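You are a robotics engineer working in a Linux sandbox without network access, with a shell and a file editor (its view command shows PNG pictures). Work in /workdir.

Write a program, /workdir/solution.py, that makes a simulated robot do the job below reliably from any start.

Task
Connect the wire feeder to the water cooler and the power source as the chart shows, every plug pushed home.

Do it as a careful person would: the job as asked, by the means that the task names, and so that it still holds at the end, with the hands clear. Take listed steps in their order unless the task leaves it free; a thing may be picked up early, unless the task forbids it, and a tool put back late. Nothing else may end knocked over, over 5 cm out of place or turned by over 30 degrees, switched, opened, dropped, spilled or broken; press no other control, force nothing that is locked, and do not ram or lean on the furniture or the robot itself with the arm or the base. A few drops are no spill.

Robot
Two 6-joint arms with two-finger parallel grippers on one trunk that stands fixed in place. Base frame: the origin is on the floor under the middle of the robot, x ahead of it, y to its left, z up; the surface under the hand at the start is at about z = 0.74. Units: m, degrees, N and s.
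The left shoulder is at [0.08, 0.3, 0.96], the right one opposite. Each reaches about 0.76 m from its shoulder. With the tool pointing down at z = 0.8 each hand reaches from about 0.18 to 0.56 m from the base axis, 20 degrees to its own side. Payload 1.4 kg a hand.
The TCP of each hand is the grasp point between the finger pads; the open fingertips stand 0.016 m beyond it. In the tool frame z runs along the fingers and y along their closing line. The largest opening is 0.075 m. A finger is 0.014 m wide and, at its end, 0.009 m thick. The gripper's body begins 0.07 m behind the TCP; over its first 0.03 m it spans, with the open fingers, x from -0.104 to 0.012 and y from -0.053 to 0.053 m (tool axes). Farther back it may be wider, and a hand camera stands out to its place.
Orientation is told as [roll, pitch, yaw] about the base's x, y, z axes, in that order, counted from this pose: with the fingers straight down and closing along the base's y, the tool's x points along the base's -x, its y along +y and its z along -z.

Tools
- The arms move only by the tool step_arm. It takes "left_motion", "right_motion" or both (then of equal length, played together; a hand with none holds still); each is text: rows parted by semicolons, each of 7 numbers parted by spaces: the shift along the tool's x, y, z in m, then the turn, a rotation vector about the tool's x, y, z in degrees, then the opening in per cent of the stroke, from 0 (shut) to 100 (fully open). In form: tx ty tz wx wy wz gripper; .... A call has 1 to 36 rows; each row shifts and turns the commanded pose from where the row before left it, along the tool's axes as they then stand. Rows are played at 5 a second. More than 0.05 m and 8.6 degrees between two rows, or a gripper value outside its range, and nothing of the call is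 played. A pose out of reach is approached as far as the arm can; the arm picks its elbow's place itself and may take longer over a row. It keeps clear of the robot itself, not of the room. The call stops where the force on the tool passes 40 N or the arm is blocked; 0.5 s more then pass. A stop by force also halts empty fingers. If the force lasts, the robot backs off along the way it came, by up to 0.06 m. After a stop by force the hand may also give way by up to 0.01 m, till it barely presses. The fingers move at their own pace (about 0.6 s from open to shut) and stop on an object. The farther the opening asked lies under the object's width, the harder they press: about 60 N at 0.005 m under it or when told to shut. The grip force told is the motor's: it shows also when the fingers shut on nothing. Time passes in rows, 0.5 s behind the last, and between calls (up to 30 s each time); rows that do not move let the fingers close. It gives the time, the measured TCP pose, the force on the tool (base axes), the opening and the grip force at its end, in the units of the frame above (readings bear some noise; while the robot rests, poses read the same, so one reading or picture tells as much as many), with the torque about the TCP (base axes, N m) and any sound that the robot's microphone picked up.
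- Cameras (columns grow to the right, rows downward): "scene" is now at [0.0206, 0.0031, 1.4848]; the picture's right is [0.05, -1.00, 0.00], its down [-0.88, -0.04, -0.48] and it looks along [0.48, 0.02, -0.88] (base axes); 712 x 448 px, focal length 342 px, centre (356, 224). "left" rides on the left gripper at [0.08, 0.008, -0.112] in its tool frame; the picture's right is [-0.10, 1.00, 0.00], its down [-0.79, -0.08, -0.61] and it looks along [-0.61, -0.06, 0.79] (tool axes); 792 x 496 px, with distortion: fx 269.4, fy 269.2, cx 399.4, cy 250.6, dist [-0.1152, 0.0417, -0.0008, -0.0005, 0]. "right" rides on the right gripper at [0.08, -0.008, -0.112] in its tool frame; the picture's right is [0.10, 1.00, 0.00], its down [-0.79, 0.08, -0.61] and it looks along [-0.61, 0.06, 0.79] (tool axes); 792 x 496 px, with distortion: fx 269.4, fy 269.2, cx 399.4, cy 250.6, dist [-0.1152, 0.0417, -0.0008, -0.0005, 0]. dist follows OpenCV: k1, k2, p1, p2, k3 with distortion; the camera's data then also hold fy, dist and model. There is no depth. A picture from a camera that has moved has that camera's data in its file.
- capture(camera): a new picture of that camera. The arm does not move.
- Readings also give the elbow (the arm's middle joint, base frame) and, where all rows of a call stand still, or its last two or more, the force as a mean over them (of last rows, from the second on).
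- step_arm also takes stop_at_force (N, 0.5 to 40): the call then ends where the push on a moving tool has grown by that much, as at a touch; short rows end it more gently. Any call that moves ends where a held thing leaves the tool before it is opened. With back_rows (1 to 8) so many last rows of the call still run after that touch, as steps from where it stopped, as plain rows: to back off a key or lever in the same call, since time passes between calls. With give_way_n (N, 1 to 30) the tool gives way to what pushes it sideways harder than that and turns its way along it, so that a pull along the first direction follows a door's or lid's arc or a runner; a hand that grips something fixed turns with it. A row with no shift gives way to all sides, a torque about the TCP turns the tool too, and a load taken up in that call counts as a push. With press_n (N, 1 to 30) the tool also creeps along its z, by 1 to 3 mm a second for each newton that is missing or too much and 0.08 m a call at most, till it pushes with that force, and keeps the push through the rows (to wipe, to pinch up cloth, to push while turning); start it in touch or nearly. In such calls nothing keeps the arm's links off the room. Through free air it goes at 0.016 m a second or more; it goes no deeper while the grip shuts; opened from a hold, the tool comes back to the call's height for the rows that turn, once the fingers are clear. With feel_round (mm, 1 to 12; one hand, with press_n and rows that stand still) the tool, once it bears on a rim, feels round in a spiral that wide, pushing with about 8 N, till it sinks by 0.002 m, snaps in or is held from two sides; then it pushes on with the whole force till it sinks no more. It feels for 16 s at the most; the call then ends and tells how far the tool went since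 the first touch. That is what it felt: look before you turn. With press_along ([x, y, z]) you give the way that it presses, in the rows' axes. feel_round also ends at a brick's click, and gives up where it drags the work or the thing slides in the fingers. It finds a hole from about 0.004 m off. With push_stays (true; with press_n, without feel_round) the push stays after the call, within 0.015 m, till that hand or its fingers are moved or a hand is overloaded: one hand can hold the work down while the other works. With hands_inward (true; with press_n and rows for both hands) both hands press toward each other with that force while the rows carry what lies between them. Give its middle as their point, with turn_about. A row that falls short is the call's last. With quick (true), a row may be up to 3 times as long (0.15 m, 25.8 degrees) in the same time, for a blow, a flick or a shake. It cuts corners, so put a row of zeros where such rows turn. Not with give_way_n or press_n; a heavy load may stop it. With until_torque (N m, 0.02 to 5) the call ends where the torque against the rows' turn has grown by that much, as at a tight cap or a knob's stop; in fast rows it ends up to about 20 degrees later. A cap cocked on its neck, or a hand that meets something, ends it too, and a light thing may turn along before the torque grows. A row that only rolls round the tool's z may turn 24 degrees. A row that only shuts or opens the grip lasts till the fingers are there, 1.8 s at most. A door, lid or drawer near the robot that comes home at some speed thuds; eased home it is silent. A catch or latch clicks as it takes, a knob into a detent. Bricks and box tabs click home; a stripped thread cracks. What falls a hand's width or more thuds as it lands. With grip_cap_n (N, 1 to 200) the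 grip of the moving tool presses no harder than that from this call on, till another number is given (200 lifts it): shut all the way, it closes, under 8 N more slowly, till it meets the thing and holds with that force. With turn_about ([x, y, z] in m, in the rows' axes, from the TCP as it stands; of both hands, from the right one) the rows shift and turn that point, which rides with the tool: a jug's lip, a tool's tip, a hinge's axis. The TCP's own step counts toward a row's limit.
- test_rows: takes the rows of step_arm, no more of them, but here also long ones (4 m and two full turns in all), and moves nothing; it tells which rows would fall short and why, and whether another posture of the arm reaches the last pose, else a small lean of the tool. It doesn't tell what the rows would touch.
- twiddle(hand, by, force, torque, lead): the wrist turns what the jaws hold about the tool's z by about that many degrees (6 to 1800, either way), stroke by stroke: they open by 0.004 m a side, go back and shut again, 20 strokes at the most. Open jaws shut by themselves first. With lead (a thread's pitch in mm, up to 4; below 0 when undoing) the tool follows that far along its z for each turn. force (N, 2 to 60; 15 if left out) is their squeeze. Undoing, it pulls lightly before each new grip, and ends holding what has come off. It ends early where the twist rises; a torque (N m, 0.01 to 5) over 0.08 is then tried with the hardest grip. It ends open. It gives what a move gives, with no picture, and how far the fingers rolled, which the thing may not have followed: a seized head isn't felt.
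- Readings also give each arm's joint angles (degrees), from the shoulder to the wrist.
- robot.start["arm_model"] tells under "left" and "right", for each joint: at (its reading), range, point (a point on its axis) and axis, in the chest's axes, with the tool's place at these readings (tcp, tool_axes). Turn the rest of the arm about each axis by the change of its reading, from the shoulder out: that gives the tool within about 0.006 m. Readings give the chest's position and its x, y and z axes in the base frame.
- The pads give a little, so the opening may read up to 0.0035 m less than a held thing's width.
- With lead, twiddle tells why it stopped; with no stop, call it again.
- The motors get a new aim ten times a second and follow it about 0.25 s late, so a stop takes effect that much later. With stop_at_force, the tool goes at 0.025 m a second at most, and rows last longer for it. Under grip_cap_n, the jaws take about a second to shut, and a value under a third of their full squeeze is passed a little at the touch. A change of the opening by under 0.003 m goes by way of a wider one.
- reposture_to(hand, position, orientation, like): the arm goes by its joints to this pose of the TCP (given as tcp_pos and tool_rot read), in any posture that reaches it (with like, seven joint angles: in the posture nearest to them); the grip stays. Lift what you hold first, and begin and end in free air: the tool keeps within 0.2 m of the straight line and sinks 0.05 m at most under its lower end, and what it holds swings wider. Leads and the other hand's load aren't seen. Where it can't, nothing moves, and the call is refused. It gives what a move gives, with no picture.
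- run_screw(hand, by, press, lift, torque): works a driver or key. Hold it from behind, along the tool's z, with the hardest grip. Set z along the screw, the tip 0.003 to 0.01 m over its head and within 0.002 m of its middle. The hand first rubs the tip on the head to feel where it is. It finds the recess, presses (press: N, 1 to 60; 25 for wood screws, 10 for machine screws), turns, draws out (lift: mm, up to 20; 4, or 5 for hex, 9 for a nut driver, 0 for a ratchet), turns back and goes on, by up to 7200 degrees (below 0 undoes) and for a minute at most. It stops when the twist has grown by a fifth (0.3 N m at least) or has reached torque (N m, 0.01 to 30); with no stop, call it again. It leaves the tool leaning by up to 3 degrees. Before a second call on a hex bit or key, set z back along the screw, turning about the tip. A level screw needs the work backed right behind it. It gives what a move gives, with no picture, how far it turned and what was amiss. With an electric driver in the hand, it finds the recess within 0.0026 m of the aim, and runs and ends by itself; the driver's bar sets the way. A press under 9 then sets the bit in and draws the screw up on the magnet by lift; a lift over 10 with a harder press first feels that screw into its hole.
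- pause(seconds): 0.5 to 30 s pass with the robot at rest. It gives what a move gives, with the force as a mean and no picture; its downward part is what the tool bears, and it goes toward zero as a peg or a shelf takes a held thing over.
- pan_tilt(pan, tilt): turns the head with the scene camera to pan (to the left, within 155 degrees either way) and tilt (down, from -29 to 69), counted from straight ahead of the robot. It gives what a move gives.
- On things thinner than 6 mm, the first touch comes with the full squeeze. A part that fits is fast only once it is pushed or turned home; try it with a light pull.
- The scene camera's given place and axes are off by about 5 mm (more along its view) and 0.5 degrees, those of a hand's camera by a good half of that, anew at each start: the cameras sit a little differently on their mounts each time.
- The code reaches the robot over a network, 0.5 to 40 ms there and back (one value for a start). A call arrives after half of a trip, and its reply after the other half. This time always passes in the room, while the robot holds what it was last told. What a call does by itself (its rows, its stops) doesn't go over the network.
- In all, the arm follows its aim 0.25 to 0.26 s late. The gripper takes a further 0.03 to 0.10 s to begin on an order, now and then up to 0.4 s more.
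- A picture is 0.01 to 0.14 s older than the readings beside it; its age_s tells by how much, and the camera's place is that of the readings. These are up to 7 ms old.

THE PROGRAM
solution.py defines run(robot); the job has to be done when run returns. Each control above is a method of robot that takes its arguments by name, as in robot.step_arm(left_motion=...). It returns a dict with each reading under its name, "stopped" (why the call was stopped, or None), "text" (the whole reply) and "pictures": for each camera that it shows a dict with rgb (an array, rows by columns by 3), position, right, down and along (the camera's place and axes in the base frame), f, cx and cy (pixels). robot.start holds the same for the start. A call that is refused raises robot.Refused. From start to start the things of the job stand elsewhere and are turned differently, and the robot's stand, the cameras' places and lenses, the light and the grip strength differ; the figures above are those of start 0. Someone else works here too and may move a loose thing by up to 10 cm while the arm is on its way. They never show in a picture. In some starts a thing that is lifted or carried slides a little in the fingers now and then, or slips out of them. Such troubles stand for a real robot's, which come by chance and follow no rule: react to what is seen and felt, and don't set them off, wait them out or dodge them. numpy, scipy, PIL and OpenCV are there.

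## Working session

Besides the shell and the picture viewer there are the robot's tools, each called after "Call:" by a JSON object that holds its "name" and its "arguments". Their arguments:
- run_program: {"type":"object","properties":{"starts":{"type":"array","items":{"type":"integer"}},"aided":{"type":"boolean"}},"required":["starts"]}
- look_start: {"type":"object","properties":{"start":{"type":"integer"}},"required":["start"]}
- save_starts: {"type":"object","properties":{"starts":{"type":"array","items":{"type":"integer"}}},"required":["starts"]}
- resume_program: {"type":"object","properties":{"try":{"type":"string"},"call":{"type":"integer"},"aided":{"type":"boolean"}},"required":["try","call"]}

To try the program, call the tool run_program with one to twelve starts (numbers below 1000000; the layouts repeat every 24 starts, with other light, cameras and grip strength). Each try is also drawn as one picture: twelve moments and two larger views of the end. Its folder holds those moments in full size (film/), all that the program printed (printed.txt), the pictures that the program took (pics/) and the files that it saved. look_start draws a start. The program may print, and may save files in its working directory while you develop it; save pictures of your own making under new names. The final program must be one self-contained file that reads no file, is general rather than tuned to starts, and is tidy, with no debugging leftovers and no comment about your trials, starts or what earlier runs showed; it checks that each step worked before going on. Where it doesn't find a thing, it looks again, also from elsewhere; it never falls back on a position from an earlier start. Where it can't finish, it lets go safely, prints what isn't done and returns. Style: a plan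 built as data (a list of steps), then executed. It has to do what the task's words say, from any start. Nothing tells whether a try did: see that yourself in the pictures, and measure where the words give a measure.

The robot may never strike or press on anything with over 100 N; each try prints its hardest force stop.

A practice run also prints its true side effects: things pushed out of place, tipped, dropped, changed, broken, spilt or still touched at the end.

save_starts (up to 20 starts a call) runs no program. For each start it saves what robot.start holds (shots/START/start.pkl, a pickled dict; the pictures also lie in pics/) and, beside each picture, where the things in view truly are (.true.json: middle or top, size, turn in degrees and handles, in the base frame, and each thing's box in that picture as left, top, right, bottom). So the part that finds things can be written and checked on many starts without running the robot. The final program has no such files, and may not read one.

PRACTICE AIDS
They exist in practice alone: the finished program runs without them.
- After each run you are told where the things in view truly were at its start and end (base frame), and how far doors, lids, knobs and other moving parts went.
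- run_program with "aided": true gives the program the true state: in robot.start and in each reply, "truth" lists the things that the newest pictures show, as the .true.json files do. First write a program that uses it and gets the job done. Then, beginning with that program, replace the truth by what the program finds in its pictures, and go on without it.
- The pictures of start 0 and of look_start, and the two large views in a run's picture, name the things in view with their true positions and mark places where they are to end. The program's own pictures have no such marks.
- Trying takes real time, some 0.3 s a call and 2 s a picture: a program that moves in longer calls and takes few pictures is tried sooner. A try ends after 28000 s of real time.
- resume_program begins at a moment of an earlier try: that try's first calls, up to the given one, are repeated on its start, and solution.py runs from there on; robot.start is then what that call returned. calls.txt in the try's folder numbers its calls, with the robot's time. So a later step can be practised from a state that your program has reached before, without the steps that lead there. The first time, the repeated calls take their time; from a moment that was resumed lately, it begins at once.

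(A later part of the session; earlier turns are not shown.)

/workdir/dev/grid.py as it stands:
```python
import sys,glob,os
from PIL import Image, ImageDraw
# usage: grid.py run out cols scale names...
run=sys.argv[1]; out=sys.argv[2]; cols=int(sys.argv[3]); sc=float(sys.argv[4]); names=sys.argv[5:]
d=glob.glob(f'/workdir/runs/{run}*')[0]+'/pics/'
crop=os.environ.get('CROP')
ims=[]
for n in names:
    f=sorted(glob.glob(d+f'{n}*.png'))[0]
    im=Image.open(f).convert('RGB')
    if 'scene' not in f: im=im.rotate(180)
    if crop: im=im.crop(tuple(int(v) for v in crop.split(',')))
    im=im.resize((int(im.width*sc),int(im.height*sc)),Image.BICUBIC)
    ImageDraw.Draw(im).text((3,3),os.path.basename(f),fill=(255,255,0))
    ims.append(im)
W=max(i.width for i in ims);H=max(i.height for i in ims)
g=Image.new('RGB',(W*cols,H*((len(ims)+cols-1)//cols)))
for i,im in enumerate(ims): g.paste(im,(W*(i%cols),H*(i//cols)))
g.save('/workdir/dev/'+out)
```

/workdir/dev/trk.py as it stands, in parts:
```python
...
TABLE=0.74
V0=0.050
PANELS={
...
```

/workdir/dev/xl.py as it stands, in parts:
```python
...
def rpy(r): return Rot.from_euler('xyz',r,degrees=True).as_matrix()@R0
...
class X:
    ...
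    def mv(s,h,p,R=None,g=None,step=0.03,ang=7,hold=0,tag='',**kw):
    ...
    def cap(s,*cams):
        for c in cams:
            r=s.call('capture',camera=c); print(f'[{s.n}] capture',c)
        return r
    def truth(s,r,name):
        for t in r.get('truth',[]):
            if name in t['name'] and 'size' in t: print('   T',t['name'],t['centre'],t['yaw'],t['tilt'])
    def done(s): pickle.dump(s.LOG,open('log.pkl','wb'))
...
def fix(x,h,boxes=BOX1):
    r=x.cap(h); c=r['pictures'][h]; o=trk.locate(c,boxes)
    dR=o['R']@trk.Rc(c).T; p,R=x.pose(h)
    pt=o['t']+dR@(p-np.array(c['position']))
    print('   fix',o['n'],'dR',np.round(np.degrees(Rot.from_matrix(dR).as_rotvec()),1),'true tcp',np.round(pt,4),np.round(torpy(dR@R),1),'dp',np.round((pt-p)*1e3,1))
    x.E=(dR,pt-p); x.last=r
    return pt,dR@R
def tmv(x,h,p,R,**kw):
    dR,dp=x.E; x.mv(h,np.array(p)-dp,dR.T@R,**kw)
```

Call:
{"name": "run_program", "arguments": {"starts": [1], "aided": true}}

```text
start 1: the program ran to its end; ended at 37 s after 26 calls; force stops 0; side effects: hook red lead a is still touched; picture: runs/006_start1/film.png
truly, at the start (base frame, m): blue hose middle [0.431, 0.104, 0.746]; blue plug middle [0.42, 0.352, 0.749], turned -179.0 degrees; blue plug middle [0.441, -0.144, 0.749], turned 178.0 degrees; red hose middle [0.346, 0.027, 0.746]; red plug middle [0.358, 0.274, 0.749], turned 175.0 degrees; red plug middle [0.334, -0.221, 0.749], turned 176.0 degrees; green hose middle [0.359, -0.133, 0.746]; green plug middle [0.366, 0.115, 0.749], turned 8.0 degrees; green plug middle [0.351, -0.382, 0.749], turned 178.0 degrees; grey lead middle [0.301, -0.054, 0.746]; grey plug middle [0.305, 0.197, 0.752], turned 180.0 degrees; grey plug middle [0.301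, -0.305, 0.752], turned 0.0 degrees; black lead middle [0.235, 0.0, 0.748]; black plug middle [0.241, 0.26, 0.753], turned -2.0 degrees; black plug middle [0.229, -0.261, 0.753], turned 179.0 degrees; water cooler middle [0.61, 0.25, 0.861], turned -90.0 degrees
truly, at the end (base frame, m): blue hose middle [0.431, 0.104, 0.746]; blue plug middle [0.42, 0.352, 0.749], turned -179.0 degrees; blue plug middle [0.441, -0.144, 0.749], turned 178.0 degrees; red hose middle [0.319, 0.048, 0.759]; red plug middle [0.441, 0.208, 0.785], turned 151.0 degrees; red plug middle [0.332, -0.187, 0.749], turned -166.0 degrees; green hose middle [0.359, -0.133, 0.746]; green plug middle [0.366, 0.115, 0.749], turned 174.0 degrees; grey lead middle [0.297, -0.053, 0.746]; grey plug middle [0.303, 0.198, 0.752], turned 178.0 degrees; grey plug middle [0.299, -0.305, 0.752], turned 179.0 degrees; black lead middle [0.235, 0.0, 0.748]; black plug middle [0.241, 0.26, 0.753], turned -2.0 degrees; black plug middle [0.229, -0.261, 0.753], turned 179.0 degrees; water cooler middle [0.61, 0.25, 0.861], turned -90.0 degrees; wire feeder middle [0.641, -0.011, 0.861], turned -89.0 degrees
4.9, 131.2, 112.9] stop=None
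[12] capture left
   fix 154 dR [ 0.5 -3.2 -1.5] true tcp [0.357  0.2616 0.7516] [  0.2 -45.3  84.8] dp [  0.7 -11.3  -3. ]
[13]  t=18.8 left p=[0.3575, 0.273, 0.7545] rot=[4.1, -44.5, 83.8] err=[1.  0.7 2.4] F=[-0.3, -0.3, 3.4] T=[0.03, -0.05, 0.0] open=0.016 gf=58.6 q=[20.6, 38.2, 0.0, 115.7, 44.9, 131.2, 113.2] stop=None
[14] capture left
   fix 155 dR [ 0.5 -3.4 -1.6] true tcp [0.3586 0.262  0.7512] [ -0.6 -45.3  85.5] dp [  1.1 -11.   -3.3]
   T red plug [0.36, 0.274, 0.749] -179.0 90
   T red plug [0.334, -0.221, 0.749] 0.0 90
[15]  t=22.0 left p=[0.356, 0.2719, 0.8096] rot=[4.5, -44.1, 83.6] err=[-0.5 -0.4 -2.5] F=[0.9, -0.8, -1.5] T=[0.06, -0.04, -0.01] open=0.016 gf=57.8 q=[20.6, 29.5, 0.0, 113.8, 55.7, 130.8, 113.2] stop=None
[16] capture left
   fix 185 dR [ 0.5 -3.4 -1.8] true tcp [0.3556 0.2615 0.8053] [ -0.2 -45.   85.1] dp [ -0.4 -10.4  -4.3]
   T red plug [0.358, 0.274, 0.803] -159.0 90
   T red plug [0.335, -0.216, 0.749] 0.0 90
[17] capture scene
[18]  t=26.0 left p=[0.3803, 0.2399, 0.8197] rot=[0.1, -42.1, 40.2] err=[ 0.3 -0.1 -0.3] F=[2.8, -1.6, -1.2] T=[0.06, -0.01, 0.08] open=0.016 gf=58.0 q=[23.1, 12.1, 0.0, 136.2, 9.6, 126.9, 55.9] stop=None
[19]  t=27.8 left p=[0.3997, 0.2099, 0.8002] rot=[-0.2, -42.0, 0.5] err=[-0.3 -0.1  0.2] F=[0.7, -0.6, 1.3] T=[0.02, 0.02, 0.09] open=0.0159 gf=58.0 q=[19.1, 13.9, 0.0, 144.9, -19.2, 102.8, 14.8] stop=None
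[20] capture left
   fix 264 dR [ 1.5 -3.1 -0.7] true tcp [0.3936 0.2078 0.8054] [  1.9 -45.1  -1.6] dp [-6.1 -2.1  5.2]
   T red plug [0.406, 0.207, 0.802] 88.0 90
   T red plug [0.334, -0.193, 0.749] -166.0 90
[21]  t=31.0 left p=[0.435, 0.2119, 0.7845] rot=[-2.0, -41.6, 2.5] err=[-1.1 -0.2 -0.3] F=[-1.1, -0.1, 0.6] T=[-0.04, 0.04, 0.07] open=0.0162 gf=57.4 q=[16.1, 22.5, 0.0, 137.5, -20.5, 100.3, 14.0] stop=None
[22] capture left
   fix 225 dR [ 1.6 -3.1 -0.8] true tcp [0.4292 0.2111 0.7894] [  0.1 -44.8   0.3] dp [-5.8 -0.8  4.9]
   T red plug [0.441, 0.209, 0.786] 137.0 90
   T red plug [0.332, -0.187, 0.749] -166.0 90
[23]  t=34.6 right p=[0.3596, -0.1495, 0.89] rot=[0.1, -19.8, 34.7] err=[-0.4  0.5  0. ] F=[-2.9, -2.2, -0.3] T=[-0.02, 0.03, -0.03] open=0.075 gf=0.1 q=[26.2, 8.7, 0.0, 115.9, 35.8, 87.0, -8.0] stop=None
[24]  t=36.9 right p=[0.4187, 0.0789, 0.8498] rot=[0.2, -34.9, 69.4] err=[-1.3 -1.1 -0.2] F=[-4.2, -4.0, 1.0] T=[0.04, -0.01, -0.02] open=0.075 gf=0.1 q=[43.7, 40.6, 0.0, 83.2, 24.1, 75.5, -21.5] stop=None
[25] capture right
[26] capture scene
```

```bash
cd /workdir && cut -c1-250 runs/006_start1/printed.txt | grep -v capture | head -16; ls runs/006_start1/pics | grep png | tr '\n' ' '; python3 dev/grid.py 006 g.png 2 1 005 014 016 022 026 027
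```

```text
[1]  t=2.2 left p=[0.3595, 0.2699, 0.8496] rot=[-0.1, -20.2, 50.0] err=[-0.5 -0.1 -0.4] F=[-0.1, 0.5, 0.7] T=[0.01, 0.0, -0.01] open=0.0377 gf=0.2 q=[8.3, 8.8, 0.0, 125.3, 34.9, 107.0, 56.6] stop=None
[2]  t=3.9 left p=[0.3571, 0.2697, 0.8102] rot=[-0.3, -42.0, 85.0] err=[-0.9 -0.3  0.2] F=[-2.7, 1.6, 0.3] T=[-0.02, 0.03, 0.02] open=0.0339 gf=0.1 q=[20.6, 25.6, 0.0, 118.5, 49.3, 130.3, 110.4] stop=None
   fix 191 dR [ 0.6 -3.5 -1.7] true tcp [0.3564 0.2602 0.8075] [ -5.  -42.8  86.5] dp [-0.7 -9.5 -2.7]
[4]  t=6.8 left p=[0.3568, 0.2724, 0.7782] rot=[4.6, -43.9, 83.3] err=[-1.4  0.9  0.5] F=[-0.9, 0.0, 0.2] T=[-0.01, 0.04, 0.0] open=0.0339 gf=0.0 q=[20.4, 34.1, 0.0, 115.4, 49.1, 130.7, 112.5] stop=None
   fix 172 dR [ 0.5 -3.4 -1.7] true tcp [0.3571 0.2616 0.7744] [ -0.  -44.8  84.8] dp [  0.3 -10.8  -3.8]
[6]  t=9.4 left p=[0.3567, 0.2727, 0.7647] rot=[4.5, -43.9, 83.4] err=[-0.5 -0.1  0.9] F=[-1.1, 0.5, 1.3] T=[-0.03, 0.01, -0.03] open=0.0339 gf=0.0 q=[20.4, 36.1, 0.0, 115.9, 46.4, 130.7, 112.5] stop=None
   fix 158 dR [ 0.5 -3.5 -1.7] true tcp [0.3577 0.2624 0.7606] [ -0.3 -44.8  85.1] dp [  1.  -10.3  -4.1]
[8]  t=12.1 left p=[0.3565, 0.2724, 0.7622] rot=[4.5, -43.9, 83.4] err=[0.  0.1 1.1] F=[0.7, -0.4, 1.0] T=[-0.02, 0.0, 0.0] open=0.0339 gf=0.1 q=[20.5, 36.5, 0.0, 116.0, 46.0, 130.7, 112.6] stop=None
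[9]  t=13.2 left p=[0.3562, 0.2723, 0.7593] rot=[4.7, -43.9, 83.2] err=[-0.3  0.   1.2] F=[-1.6, 0.1, 0.8] T=[0.01, 0.04, 0.0] open=0.0339 gf=0.1 q=[20.5, 37.1, 0.0, 115.9, 45.7, 130.7, 112.6] stop=None
[10]  t=14.3 left p=[0.3568, 0.2719, 0.756] rot=[4.6, -43.9, 83.3] err=[ 0.3 -0.4  0.9] F=[0.2, 0.9, 1.5] T=[0.01, -0.01, 0.0] open=0.0339 gf=0.1 q=[20.5, 37.7, 0.0, 115.9, 45.1, 130.7, 112.6] stop=None
[11]  t=15.4 left p=[0.3563, 0.2729, 0.7546] rot=[4.6, -44.5, 83.2] err=[-0.2  0.6  2.5] F=[-0.9, -0.1, 3.7] T=[-0.06, -0.09, 0.0] open=0.0339 gf=0.1 q=[20.6, 38.1, 0.0, 115.9, 44.9, 131.2, 112.9] stop=None
   fix 154 dR [ 0.5 -3.2 -1.5] true tcp [0.357  0.2616 0.7516] [  0.2 -45.3  84.8] dp [  0.7 -11.3  -3. ]
[13]  t=18.8 left p=[0.3575, 0.273, 0.7545] rot=[4.1, -44.5, 83.8] err=[1.  0.7 2.4] F=[-0.3, -0.3, 3.4] T=[0.03, -0.05, 0.0] open=0.016 gf=58.6 q=[20.6, 38.2, 0.0, 115.7, 44.9, 131.2, 113.2] stop=None
   fix 155 dR [ 0.5 -3.4 -1.6] true tcp [0.3586 0.262  0.7512] [ -0.6 -45.3  85.5] dp [  1.1 -11.   -3.3]
   T red plug [0.36, 0.274, 0.749] -179.0 90
   T red plug [0.334, -0.221, 0.749] 0.0 90
000_left.png 000_right.png 000_scene.png 003_left.png 006_left.png 008_left.png 014_left.png 017_left.png 019_left.png 020_scene.png 023_left.png 026_left.png 030_right.png 031_scene.png Traceback (most recent call last):
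  File "/workdir/dev/grid.py", line 9, in <module>
    f=sorted(glob.glob(d+f'{n}*.png'))[0]
      ~~~~~~~~~~~~~~~~~~~~~~~~~~~~~~~~^^^
IndexError: list index out of range
```

View /workdir/dev/g.png

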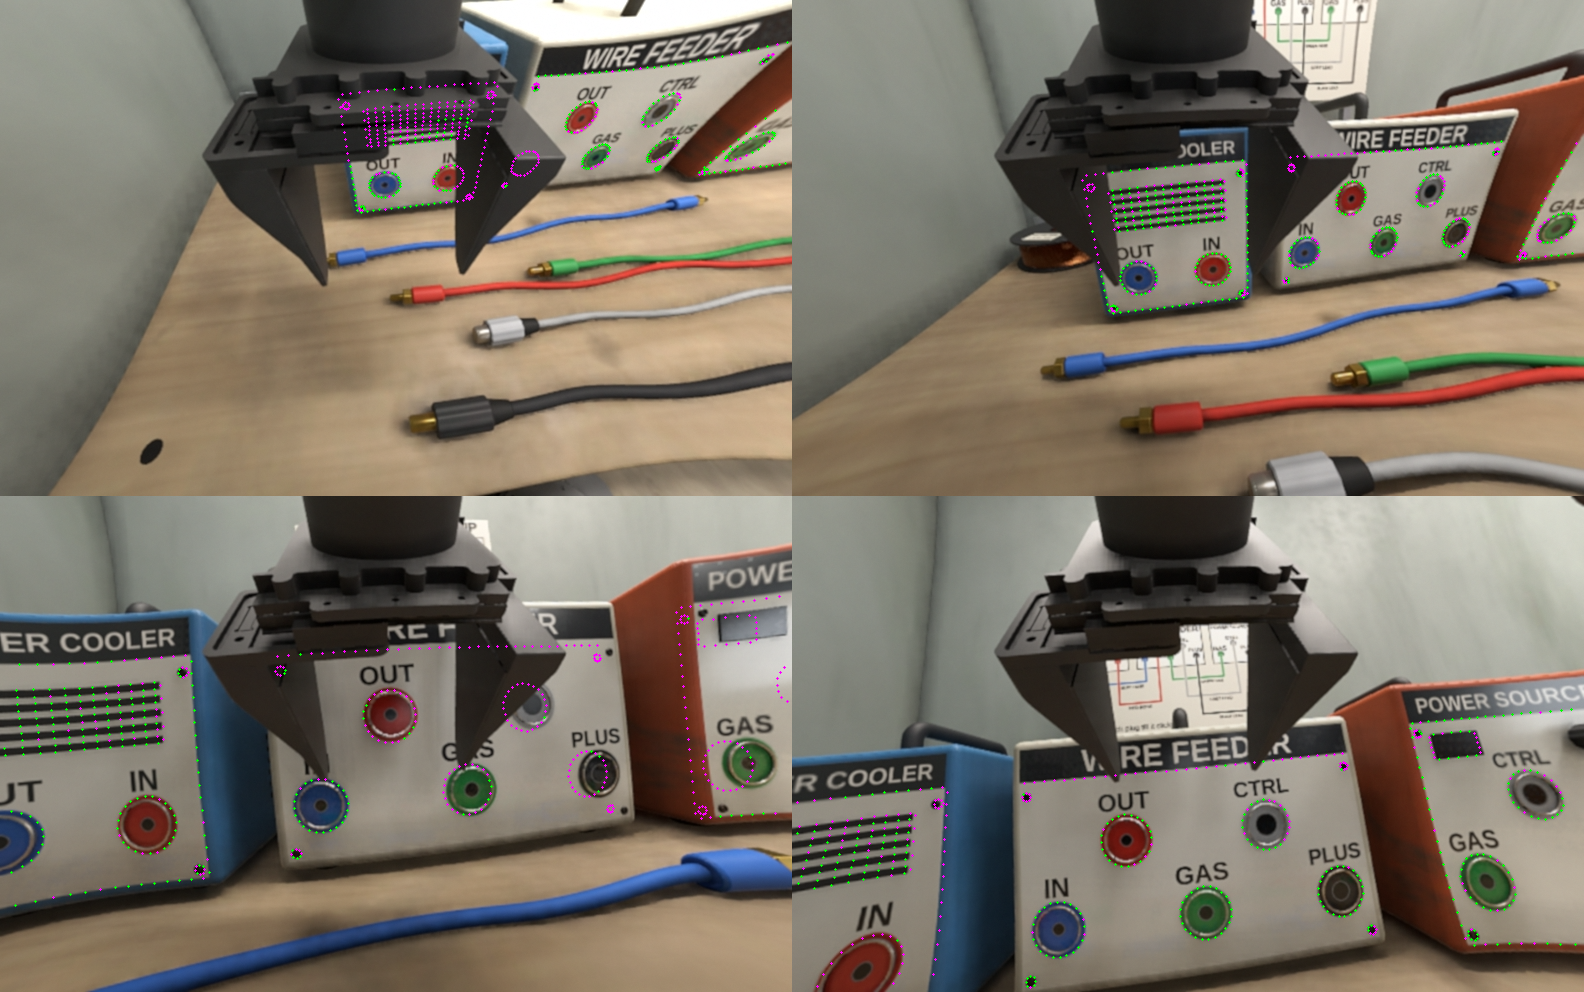

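```bash
cd /workdir && python3 dev/grid.py 006 g.png 2 1 006 017 019 026 030 031
```

```text
(no output)
```

View /workdir/dev/g.png

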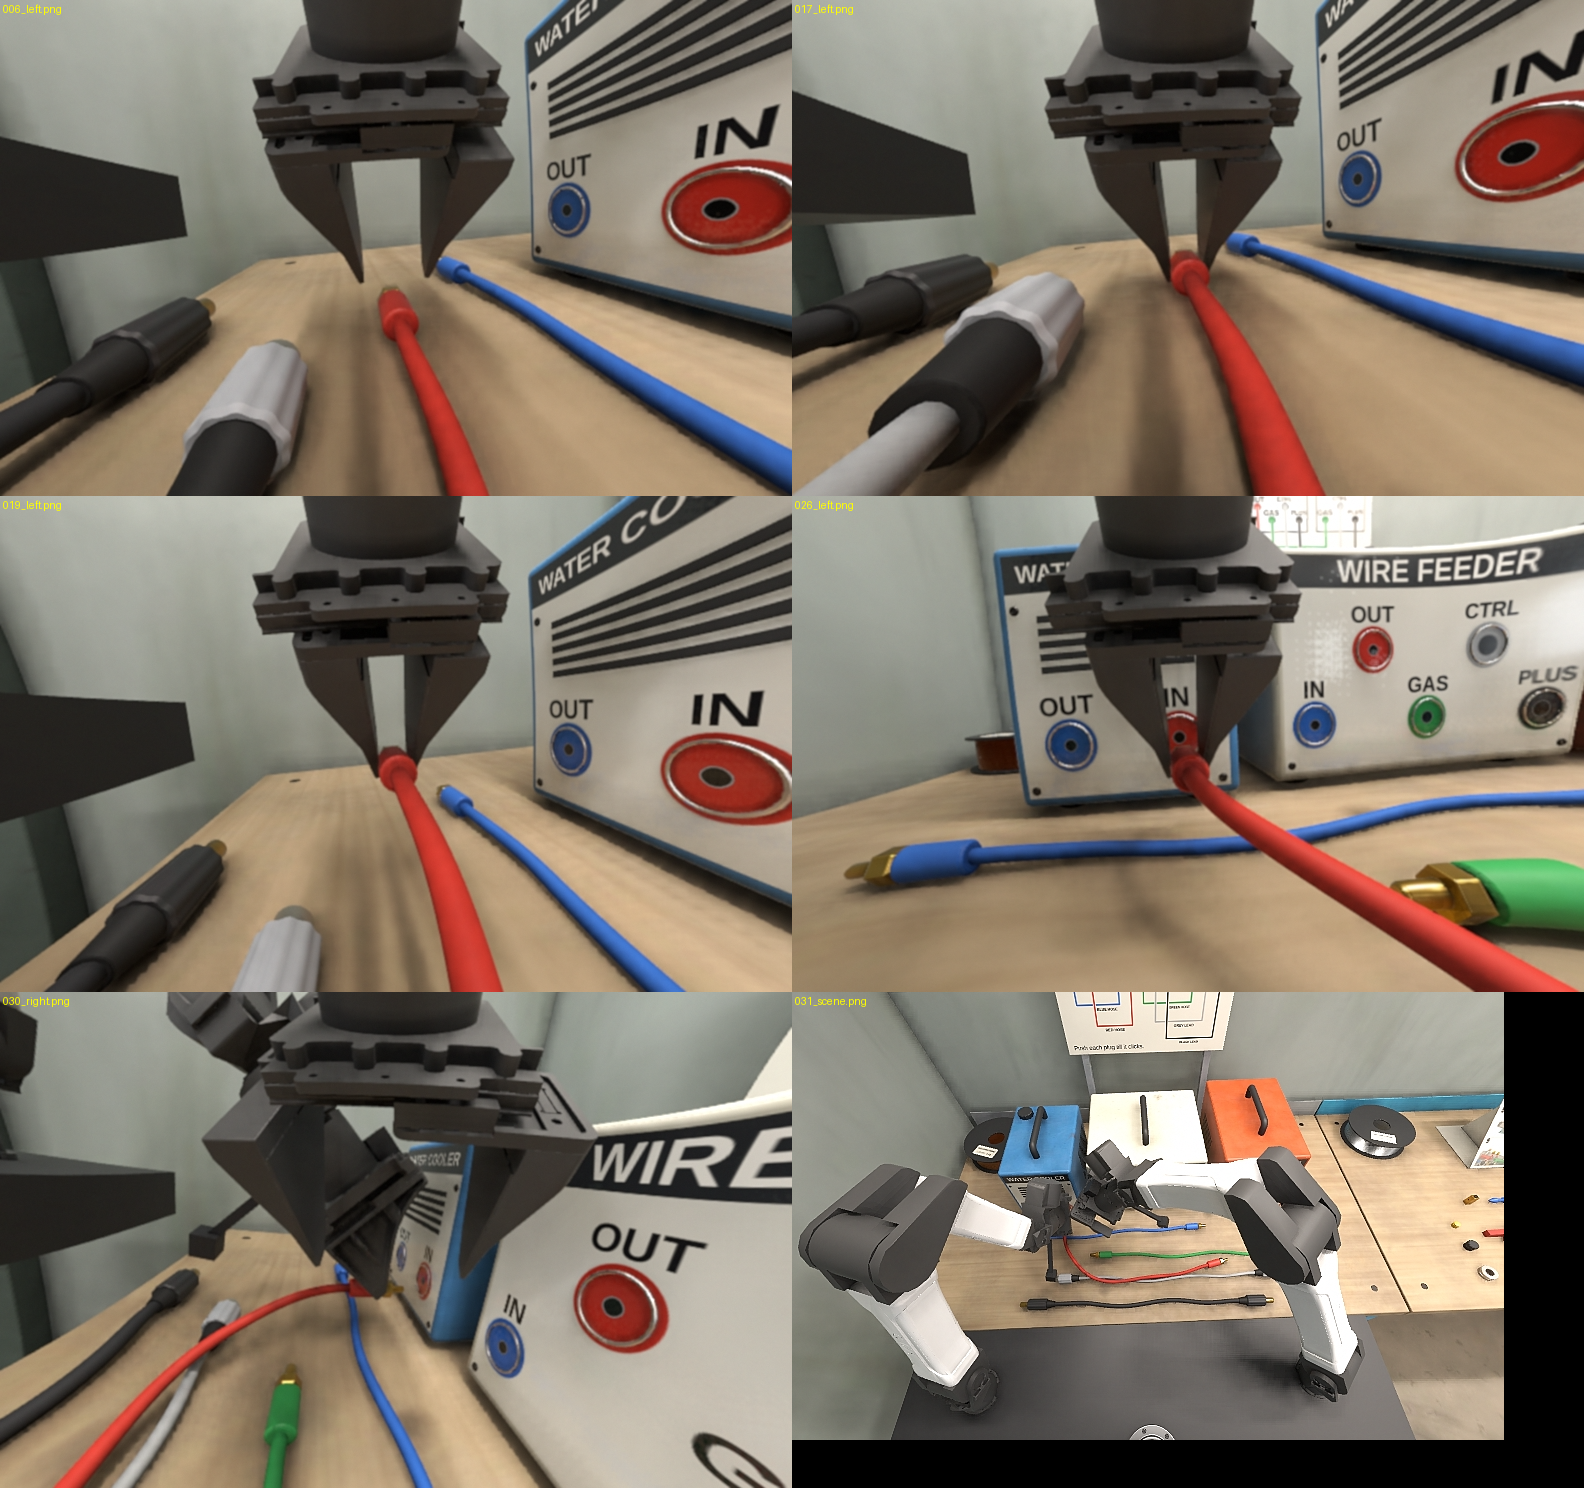

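```bash
cd /workdir && cat > solution.py <<'EOF'
import sys; sys.path.insert(0,'/workdir/dev')
from xl import *
def run(robot):
    x=X(robot); h='left'; x.g[h]=0
    p,R=x.cmd[h]
    p=p+[0.012,0.001,0.004]
    x.mv(h,p,hold=1); fix(x,h); x.truth(x.last,'red')
    d=np.array([1,-0.01,-0.02])
    for i in range(14):
        p=p+d*0.0025
        x.mv(h,p,hold=2); x.truth(x.r,'red')
        if x.r['stopped'] or x.r['left_contact_force'][0]<-25: break
    fix(x,h); x.truth(x.last,'red')
    x.cap('right')
    x.done()
EOF
```

```text
(no output)
```

Call:
{"name": "resume_program", "arguments": {"try": "006_start1", "call": 24, "aided": true}}

```text
start 1: the program ran to its end; ended at 50 s after 12 calls; force stops 0; side effects: hook cooler is still touched; hook red lead a is still touched; picture: runs/007_start1/film.png
truly, at the start (base frame, m): blue hose middle [0.431, 0.104, 0.746]; blue plug middle [0.42, 0.352, 0.749], turned -179.0 degrees; blue plug middle [0.441, -0.144, 0.749], turned 178.0 degrees; red hose middle [0.346, 0.027, 0.746]; red plug middle [0.358, 0.274, 0.749], turned 175.0 degrees; red plug middle [0.334, -0.221, 0.749], turned 176.0 degrees; green hose middle [0.359, -0.133, 0.746]; green plug middle [0.366, 0.115, 0.749], turned 8.0 degrees; green plug middle [0.351, -0.382, 0.749], turned 178.0 degrees; grey lead middle [0.301, -0.054, 0.746]; grey plug middle [0.305, 0.197, 0.752], turned 180.0 degrees; grey plug middle [0.301, -0.305, 0.752], turned 0.0 degrees; black lead middle [0.235, 0.0, 0.748]; black plug middle [0.241, 0.26, 0.753], turned -2.0 degrees; black plug middle [0.229, -0.261, 0.753], turned 179.0 degrees; water cooler middle [0.61, 0.25, 0.861], turned -90.0 degrees
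truly, at the end (base frame, m): blue hose middle [0.431, 0.104, 0.746]; blue plug middle [0.42, 0.352, 0.749], turned -179.0 degrees; blue plug middle [0.441, -0.144, 0.749], turned 178.0 degrees; red hose middle [0.328, 0.054, 0.759]; red plug middle [0.461, 0.209, 0.786], turned 163.0 degrees; red plug middle [0.327, -0.181, 0.749], turned -168.0 degrees; green hose middle [0.359, -0.133, 0.746]; green plug middle [0.366, 0.115, 0.749], turned 174.0 degrees; grey lead middle [0.298, -0.053, 0.746]; grey plug middle [0.303, 0.198, 0.752], turned 4.0 degrees; grey plug middle [0.299, -0.305, 0.752], turned 179.0 degrees; black lead middle [0.235, 0.0, 0.748]; black plug middle [0.241, 0.26, 0.753], turned -2.0 degrees; black plug middle [0.229, -0.261, 0.753], turned 179.0 degrees; water cooler middle [0.61, 0.25, 0.861], turned -90.0 degrees; wire feeder middle [0.641, -0.011, 0.861], turned -89.0 degrees
3, 0.01] open=0.0158 gf=58.0 q=[15.2, 23.6, 0.0, 133.9, -18.6, 99.5, 13.2] stop=None
   T red plug [0.457, 0.209, 0.791] 109.0 90
   T red plug [0.328, -0.183, 0.749] -168.0 90
[4]  t=42.0 left p=[0.4538, 0.2122, 0.789] rot=[-2.2, -41.9, 2.4] err=[ 1.5 -0.2  0.9] F=[-1.6, -1.6, -0.6] T=[0.01, -0.01, 0.07] open=0.0158 gf=58.5 q=[15.1, 24.2, 0.0, 133.2, -18.4, 99.5, 13.1] stop=None
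   T red plug [0.46, 0.209, 0.79] 107.0 90
   T red plug [0.327, -0.182, 0.749] -168.0 90
[5]  t=43.1 left p=[0.456, 0.2114, 0.7898] rot=[-2.2, -42.0, 2.4] err=[ 1.2 -0.9  1.7] F=[-1.0, -0.1, -0.2] T=[-0.01, 0.01, 0.08] open=0.0158 gf=58.3 q=[15.0, 24.4, 0.0, 132.6, -18.1, 99.4, 13.1] stop=None
   T red plug [0.462, 0.208, 0.791] 93.0 90
   T red plug [0.326, -0.181, 0.749] -168.0 90
[6]  t=44.2 left p=[0.4564, 0.2116, 0.7887] rot=[-2.0, -41.5, 2.3] err=[-0.9 -0.7  0.7] F=[-3.0, 0.5, 0.0] T=[0.03, -0.09, 0.03] open=0.0158 gf=58.2 q=[15.0, 24.6, 0.0, 132.1, -17.3, 99.4, 13.0] stop=None
   T red plug [0.462, 0.209, 0.79] 145.0 89
   T red plug [0.326, -0.181, 0.749] -168.0 90
[7]  t=45.3 left p=[0.4565, 0.2117, 0.7869] rot=[-1.9, -41.0, 2.2] err=[-3.3 -0.6 -1. ] F=[-4.5, 1.7, 0.5] T=[-0.01, -0.1, 0.07] open=0.0158 gf=57.7 q=[15.0, 25.1, 0.0, 131.7, -17.0, 99.3, 13.0] stop=None
   T red plug [0.462, 0.208, 0.788] 153.0 89
   T red plug [0.327, -0.181, 0.749] -168.0 90
[8]  t=46.4 left p=[0.4565, 0.2122, 0.7853] rot=[-1.9, -40.3, 2.0] err=[-5.8 -0.1 -2.6] F=[-10.6, 1.5, 4.0] T=[-0.3, -1.17, -0.08] open=0.0158 gf=57.9 q=[14.8, 25.5, 0.0, 131.0, -16.1, 98.9, 12.9] stop=None
   T red plug [0.462, 0.209, 0.786] 163.0 88
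   T red plug [0.327, -0.181, 0.749] -168.0 90
[9]  t=47.5 left p=[0.4566, 0.2124, 0.7851] rot=[-1.7, -40.1, 2.0] err=[-8.2  0.2 -2.8] F=[-21.9, 3.0, 10.0] T=[-0.59, -2.79, -0.16] open=0.0158 gf=57.6 q=[14.7, 25.6, 0.0, 130.7, -15.6, 99.0, 12.9] stop=None
   T red plug [0.461, 0.209, 0.786] 162.0 88
   T red plug [0.327, -0.181, 0.749] -168.0 90
[10]  t=48.6 left p=[0.4568, 0.2126, 0.7848] rot=[-1.7, -39.8, 2.0] err=[-10.5   0.4  -3. ] F=[-33.3, 5.4, 15.3] T=[-0.89, -4.26, -0.27] open=0.0158 gf=58.3 q=[14.7, 25.7, 0.0, 130.5, -15.2, 99.0, 12.9] stop=None
   T red plug [0.461, 0.209, 0.786] 163.0 88
   T red plug [0.327, -0.181, 0.749] -168.0 90
[11] capture left
   fix 187 dR [ 1.6 -3.2 -0.6] true tcp [0.4492 0.21   0.7899] [  0.4 -43.1   0. ] dp [-7.6 -2.6  5.1]
   T red plug [0.461, 0.209, 0.786] 163.0 88
   T red plug [0.327, -0.181, 0.749] -168.0 90
[12] capture right
```

```bash
cd /workdir && ls runs/007_start1/pics | grep png | tr '\n' ' '; python3 - <<'EOF'
from PIL import Image
import glob
fs=sorted(glob.glob('/workdir/runs/007_start1/pics/*.png'))
a=Image.open([f for f in fs if 'right' in f][-1]).rotate(180).crop((160,60,480,360)).resize((960,900),Image.BICUBIC)
b=Image.open([f for f in fs if 'left' in f][-1]).rotate(180).crop((340,190,460,370)).resize((600,900),Image.BICUBIC)
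g=Image.new('RGB',(1560,900)); g.paste(a,(0,0)); g.paste(b,(960,0)); g=g.point(lambda v:int(255*(v/255)**0.7)); g.save('/workdir/dev/g.png')
EOF
```

```text
033_left.png 044_left.png 045_right.png 
```

View /workdir/dev/g.png

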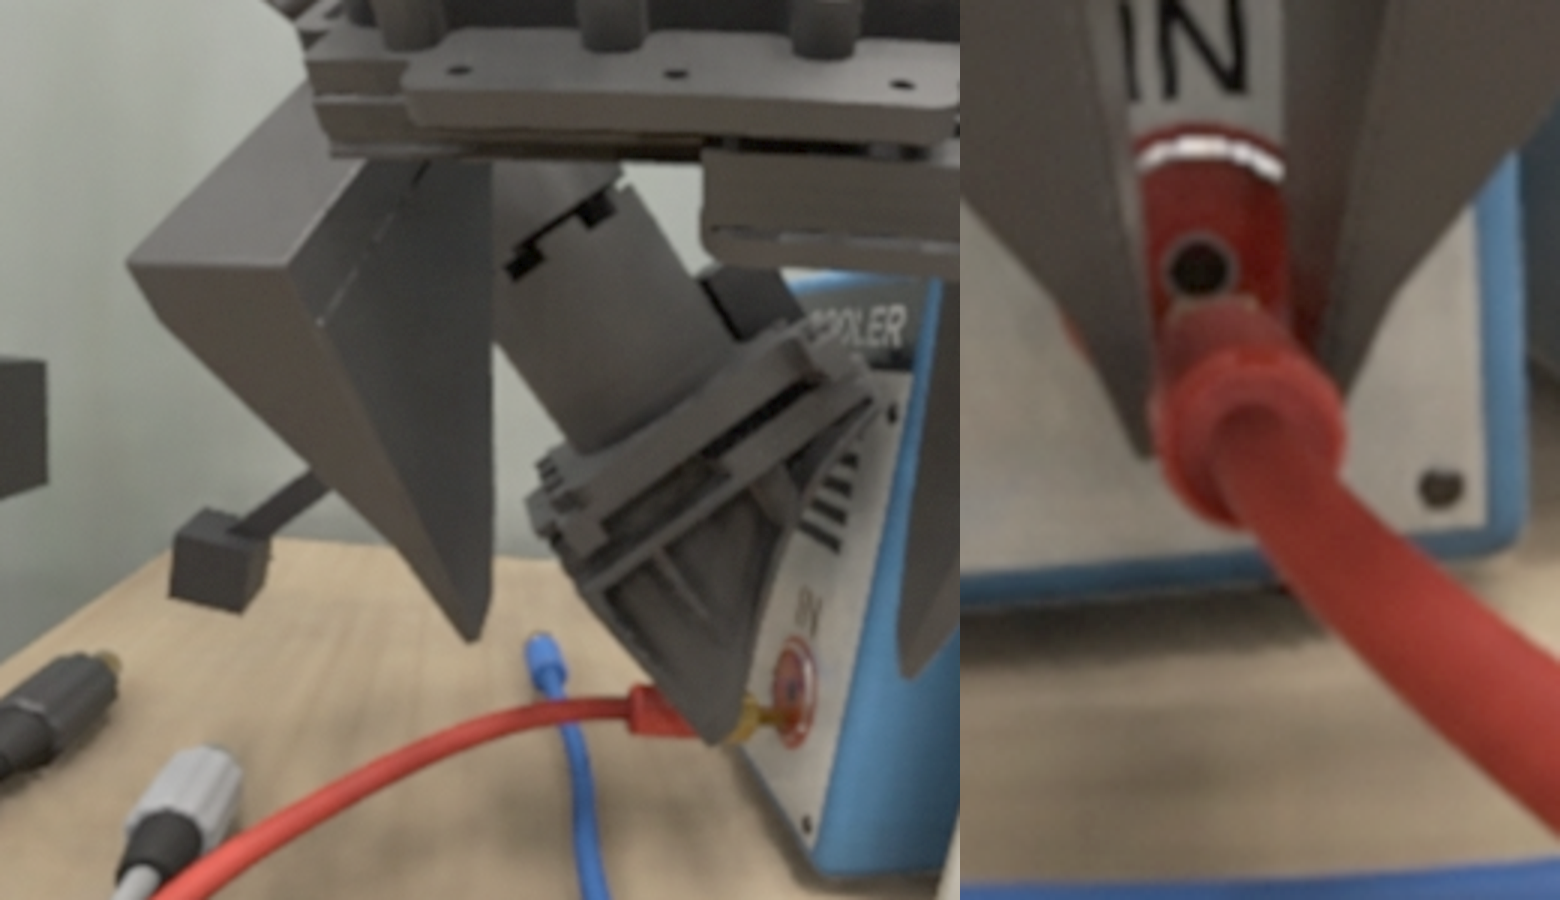

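```bash
cd /workdir && sed -i 's/^V0=0.050/V0=0.056/' dev/trk.py && cat > solution.py <<'EOF'
import sys; sys.path.insert(0,'/workdir/dev')
from xl import *
def plug(r): return np.array([t['centre'] for t in r['truth'] if t['name']=='red plug'][0])
def run(robot):
    x=X(robot); h='left'
    x.mv(h,[0.36,0.27,0.85],rpy([0,-20,50]),g=50)
    x.mv(h,[0.358,0.26,0.81],rpy([0,-42,85]),g=45)
    fix(x,h)
    R=rpy([0,-47,85])
    tmv(x,h,[0.356,0.246,0.775],R,hold=1); fix(x,h)
    tmv(x,h,[0.356,0.246,0.754],R,hold=1,step=0.007)
    x.mv(h,None,g=0,hold=4); fix(x,h); x.truth(x.last,'red')
    p,R=x.cmd[h]; x.mv(h,p+[0,0,0.06],step=0.015)
    x.mv(h,[0.37,0.24,0.82],rpy([0,-44,40]))
    x.mv(h,[0.39,0.21,0.80],rpy([0,-44,0])); fix(x,h); x.truth(x.last,'red')
    tmv(x,h,[0.415,0.21,0.804],rpy([0,-47,0]),hold=1);  fix(x,h); x.truth(x.last,'red')
    x.mv('right',[0.36,-0.15,0.89],rpy([0,-20,35]))
    x.mv('right',[0.42,0.09,0.81],rpy([0,-45,70]))
    for i in range(2):
        x.mv(h,x.cmd[h][0]+np.array([0.456,0.21,0.796])-plug(x.r),hold=2); x.truth(x.r,'red')
    fix(x,h); x.cap('right')
    d=x.E[0].T@[1,0,0]; p=x.cmd[h][0]
    for i in range(16):
        p=p+d*0.0025
        x.mv(h,p,hold=2); print('    plug',plug(x.r))
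        if x.r['stopped'] or x.r['left_contact_force'][0]<-25: break
    fix(x,h); x.truth(x.last,'red')
    x.cap('right')
    x.done()
EOF
```

```text
(no output)
```

Call:
{"name": "run_program", "arguments": {"starts": [1], "aided": true}}

```text
start 1: the program ran to its end; ended at 51 s after 38 calls; force stops 0; side effects: hook red lead a is still touched; picture: runs/008_start1/film.png
truly, at the start (base frame, m): blue hose middle [0.431, 0.104, 0.746]; blue plug middle [0.42, 0.352, 0.749], turned -179.0 degrees; blue plug middle [0.441, -0.144, 0.749], turned 178.0 degrees; red hose middle [0.346, 0.027, 0.746]; red plug middle [0.358, 0.274, 0.749], turned 175.0 degrees; red plug middle [0.334, -0.221, 0.749], turned 176.0 degrees; green hose middle [0.359, -0.133, 0.746]; green plug middle [0.366, 0.115, 0.749], turned 8.0 degrees; green plug middle [0.351, -0.382, 0.749], turned 178.0 degrees; grey lead middle [0.301, -0.054, 0.746]; grey plug middle [0.305, 0.197, 0.752], turned 180.0 degrees; grey plug middle [0.301, -0.305, 0.752], turned 0.0 degrees; black lead middle [0.235, 0.0, 0.748]; black plug middle [0.241, 0.26, 0.753], turned -2.0 degrees; black plug middle [0.229, -0.261, 0.753], turned 179.0 degrees; water cooler middle [0.61, 0.25, 0.861], turned -90.0 degrees
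truly, at the end (base frame, m): blue hose middle [0.431, 0.104, 0.746]; blue plug middle [0.42, 0.352, 0.749], turned -179.0 degrees; blue plug middle [0.441, -0.144, 0.749], turned 178.0 degrees; red hose middle [0.334, 0.06, 0.756]; red plug middle [0.472, 0.21, 0.79], turned -38.0 degrees; red plug middle [0.325, -0.175, 0.749], turned -169.0 degrees; green hose middle [0.359, -0.133, 0.746]; green plug middle [0.366, 0.115, 0.749], turned 176.0 degrees; grey lead middle [0.299, -0.053, 0.746]; grey plug middle [0.304, 0.197, 0.752], turned 179.0 degrees; grey plug middle [0.3, -0.305, 0.752], turned 1.0 degrees; black lead middle [0.235, 0.0, 0.748]; black plug middle [0.241, 0.26, 0.753], turned -2.0 degrees; black plug middle [0.229, -0.261, 0.753], turned 179.0 degrees; water cooler middle [0.61, 0.25, 0.861], turned -90.0 degrees; wire feeder middle [0.641, -0.011, 0.861], turned -89.0 degrees
-0.51, 0.07] open=0.0158 gf=58.1 q=[15.5, 22.8, 0.0, 135.7, -21.2, 100.3, 13.0] stop=None
    plug [0.471 0.209 0.795]
[28]  t=40.5 left p=[0.4507, 0.2125, 0.7914] rot=[-1.7, -43.0, 2.0] err=[-4.  -0.3 -0.8] F=[-12.5, 1.0, 10.3] T=[-0.06, -0.55, 0.08] open=0.0158 gf=58.0 q=[15.4, 23.2, 0.0, 134.9, -20.2, 100.2, 12.9] stop=None
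    plug [0.471 0.209 0.794]
[29]  t=41.5 left p=[0.451, 0.213, 0.7893] rot=[-1.5, -42.6, 1.9] err=[-6.2  0.1 -2.7] F=[-11.2, 0.5, 9.1] T=[0.0, -0.4, 0.06] open=0.0162 gf=58.1 q=[15.4, 23.7, 0.0, 134.3, -19.6, 100.2, 12.8] stop=None
    plug [0.472 0.21  0.793]
[30]  t=42.7 left p=[0.4514, 0.2134, 0.7882] rot=[-1.3, -42.1, 1.8] err=[-8.3  0.4 -3.7] F=[-13.3, 0.5, 10.4] T=[0.02, -0.43, 0.09] open=0.0162 gf=58.3 q=[15.3, 24.0, 0.0, 133.8, -19.0, 100.0, 12.8] stop=None
    plug [0.472 0.21  0.792]
[31]  t=43.8 left p=[0.4517, 0.2137, 0.7871] rot=[-1.3, -41.6, 1.7] err=[-10.5   0.7  -4.6] F=[-15.3, -0.3, 11.1] T=[-0.04, -0.43, 0.08] open=0.0162 gf=57.7 q=[15.1, 24.4, 0.0, 133.3, -18.4, 99.8, 12.7] stop=None
    plug [0.472 0.21  0.792]
[32]  t=44.9 left p=[0.4526, 0.2137, 0.7854] rot=[-0.9, -40.9, 1.5] err=[-12.1   0.6  -6.1] F=[-16.1, 0.0, 13.8] T=[-0.01, -0.4, 0.11] open=0.0162 gf=58.3 q=[15.1, 24.8, 0.0, 132.5, -17.3, 99.9, 12.7] stop=None
    plug [0.472 0.21  0.791]
[33]  t=46.0 left p=[0.453, 0.214, 0.7848] rot=[-1.0, -40.4, 1.4] err=[-14.2   0.8  -6.6] F=[-18.1, -0.4, 13.8] T=[-0.02, -0.34, 0.13] open=0.0159 gf=58.8 q=[14.9, 25.1, 0.0, 132.0, -16.5, 99.5, 12.5] stop=None
    plug [0.472 0.21  0.791]
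[34]  t=47.1 left p=[0.4537, 0.214, 0.7836] rot=[-0.8, -39.9, 1.3] err=[-16.    0.8  -7.6] F=[-19.3, 1.1, 18.9] T=[-0.03, -0.22, 0.13] open=0.0159 gf=58.2 q=[14.9, 25.5, 0.0, 131.4, -15.8, 99.5, 12.5] stop=None
    plug [0.472 0.21  0.79 ]
[35]  t=48.2 left p=[0.4542, 0.2144, 0.7832] rot=[-0.8, -39.4, 1.0] err=[-18.    1.1  -7.9] F=[-22.1, 0.5, 21.2] T=[0.03, -0.47, 0.1] open=0.0159 gf=58.1 q=[14.7, 25.7, 0.0, 130.8, -15.0, 99.1, 12.2] stop=None
    plug [0.472 0.21  0.79 ]
[36]  t=49.3 left p=[0.4543, 0.2147, 0.7824] rot=[-0.7, -39.0, 1.0] err=[-20.4   1.3  -8.5] F=[-23.8, 0.9, 23.3] T=[0.0, -0.44, 0.09] open=0.0159 gf=58.0 q=[14.6, 25.9, 0.0, 130.3, -14.3, 99.0, 12.2] stop=None
    plug [0.472 0.21  0.79 ]
[37] capture left
   fix 152 dR [ 1.7 -3.  -0.8] true tcp [0.4475 0.2125 0.7943] [  1.6 -42.   -1.3] dp [-6.8 -2.2 11.9]
   T red plug [0.472, 0.21, 0.79] -38.0 103
   T red plug [0.325, -0.175, 0.749] -169.0 90
[38] capture right
```

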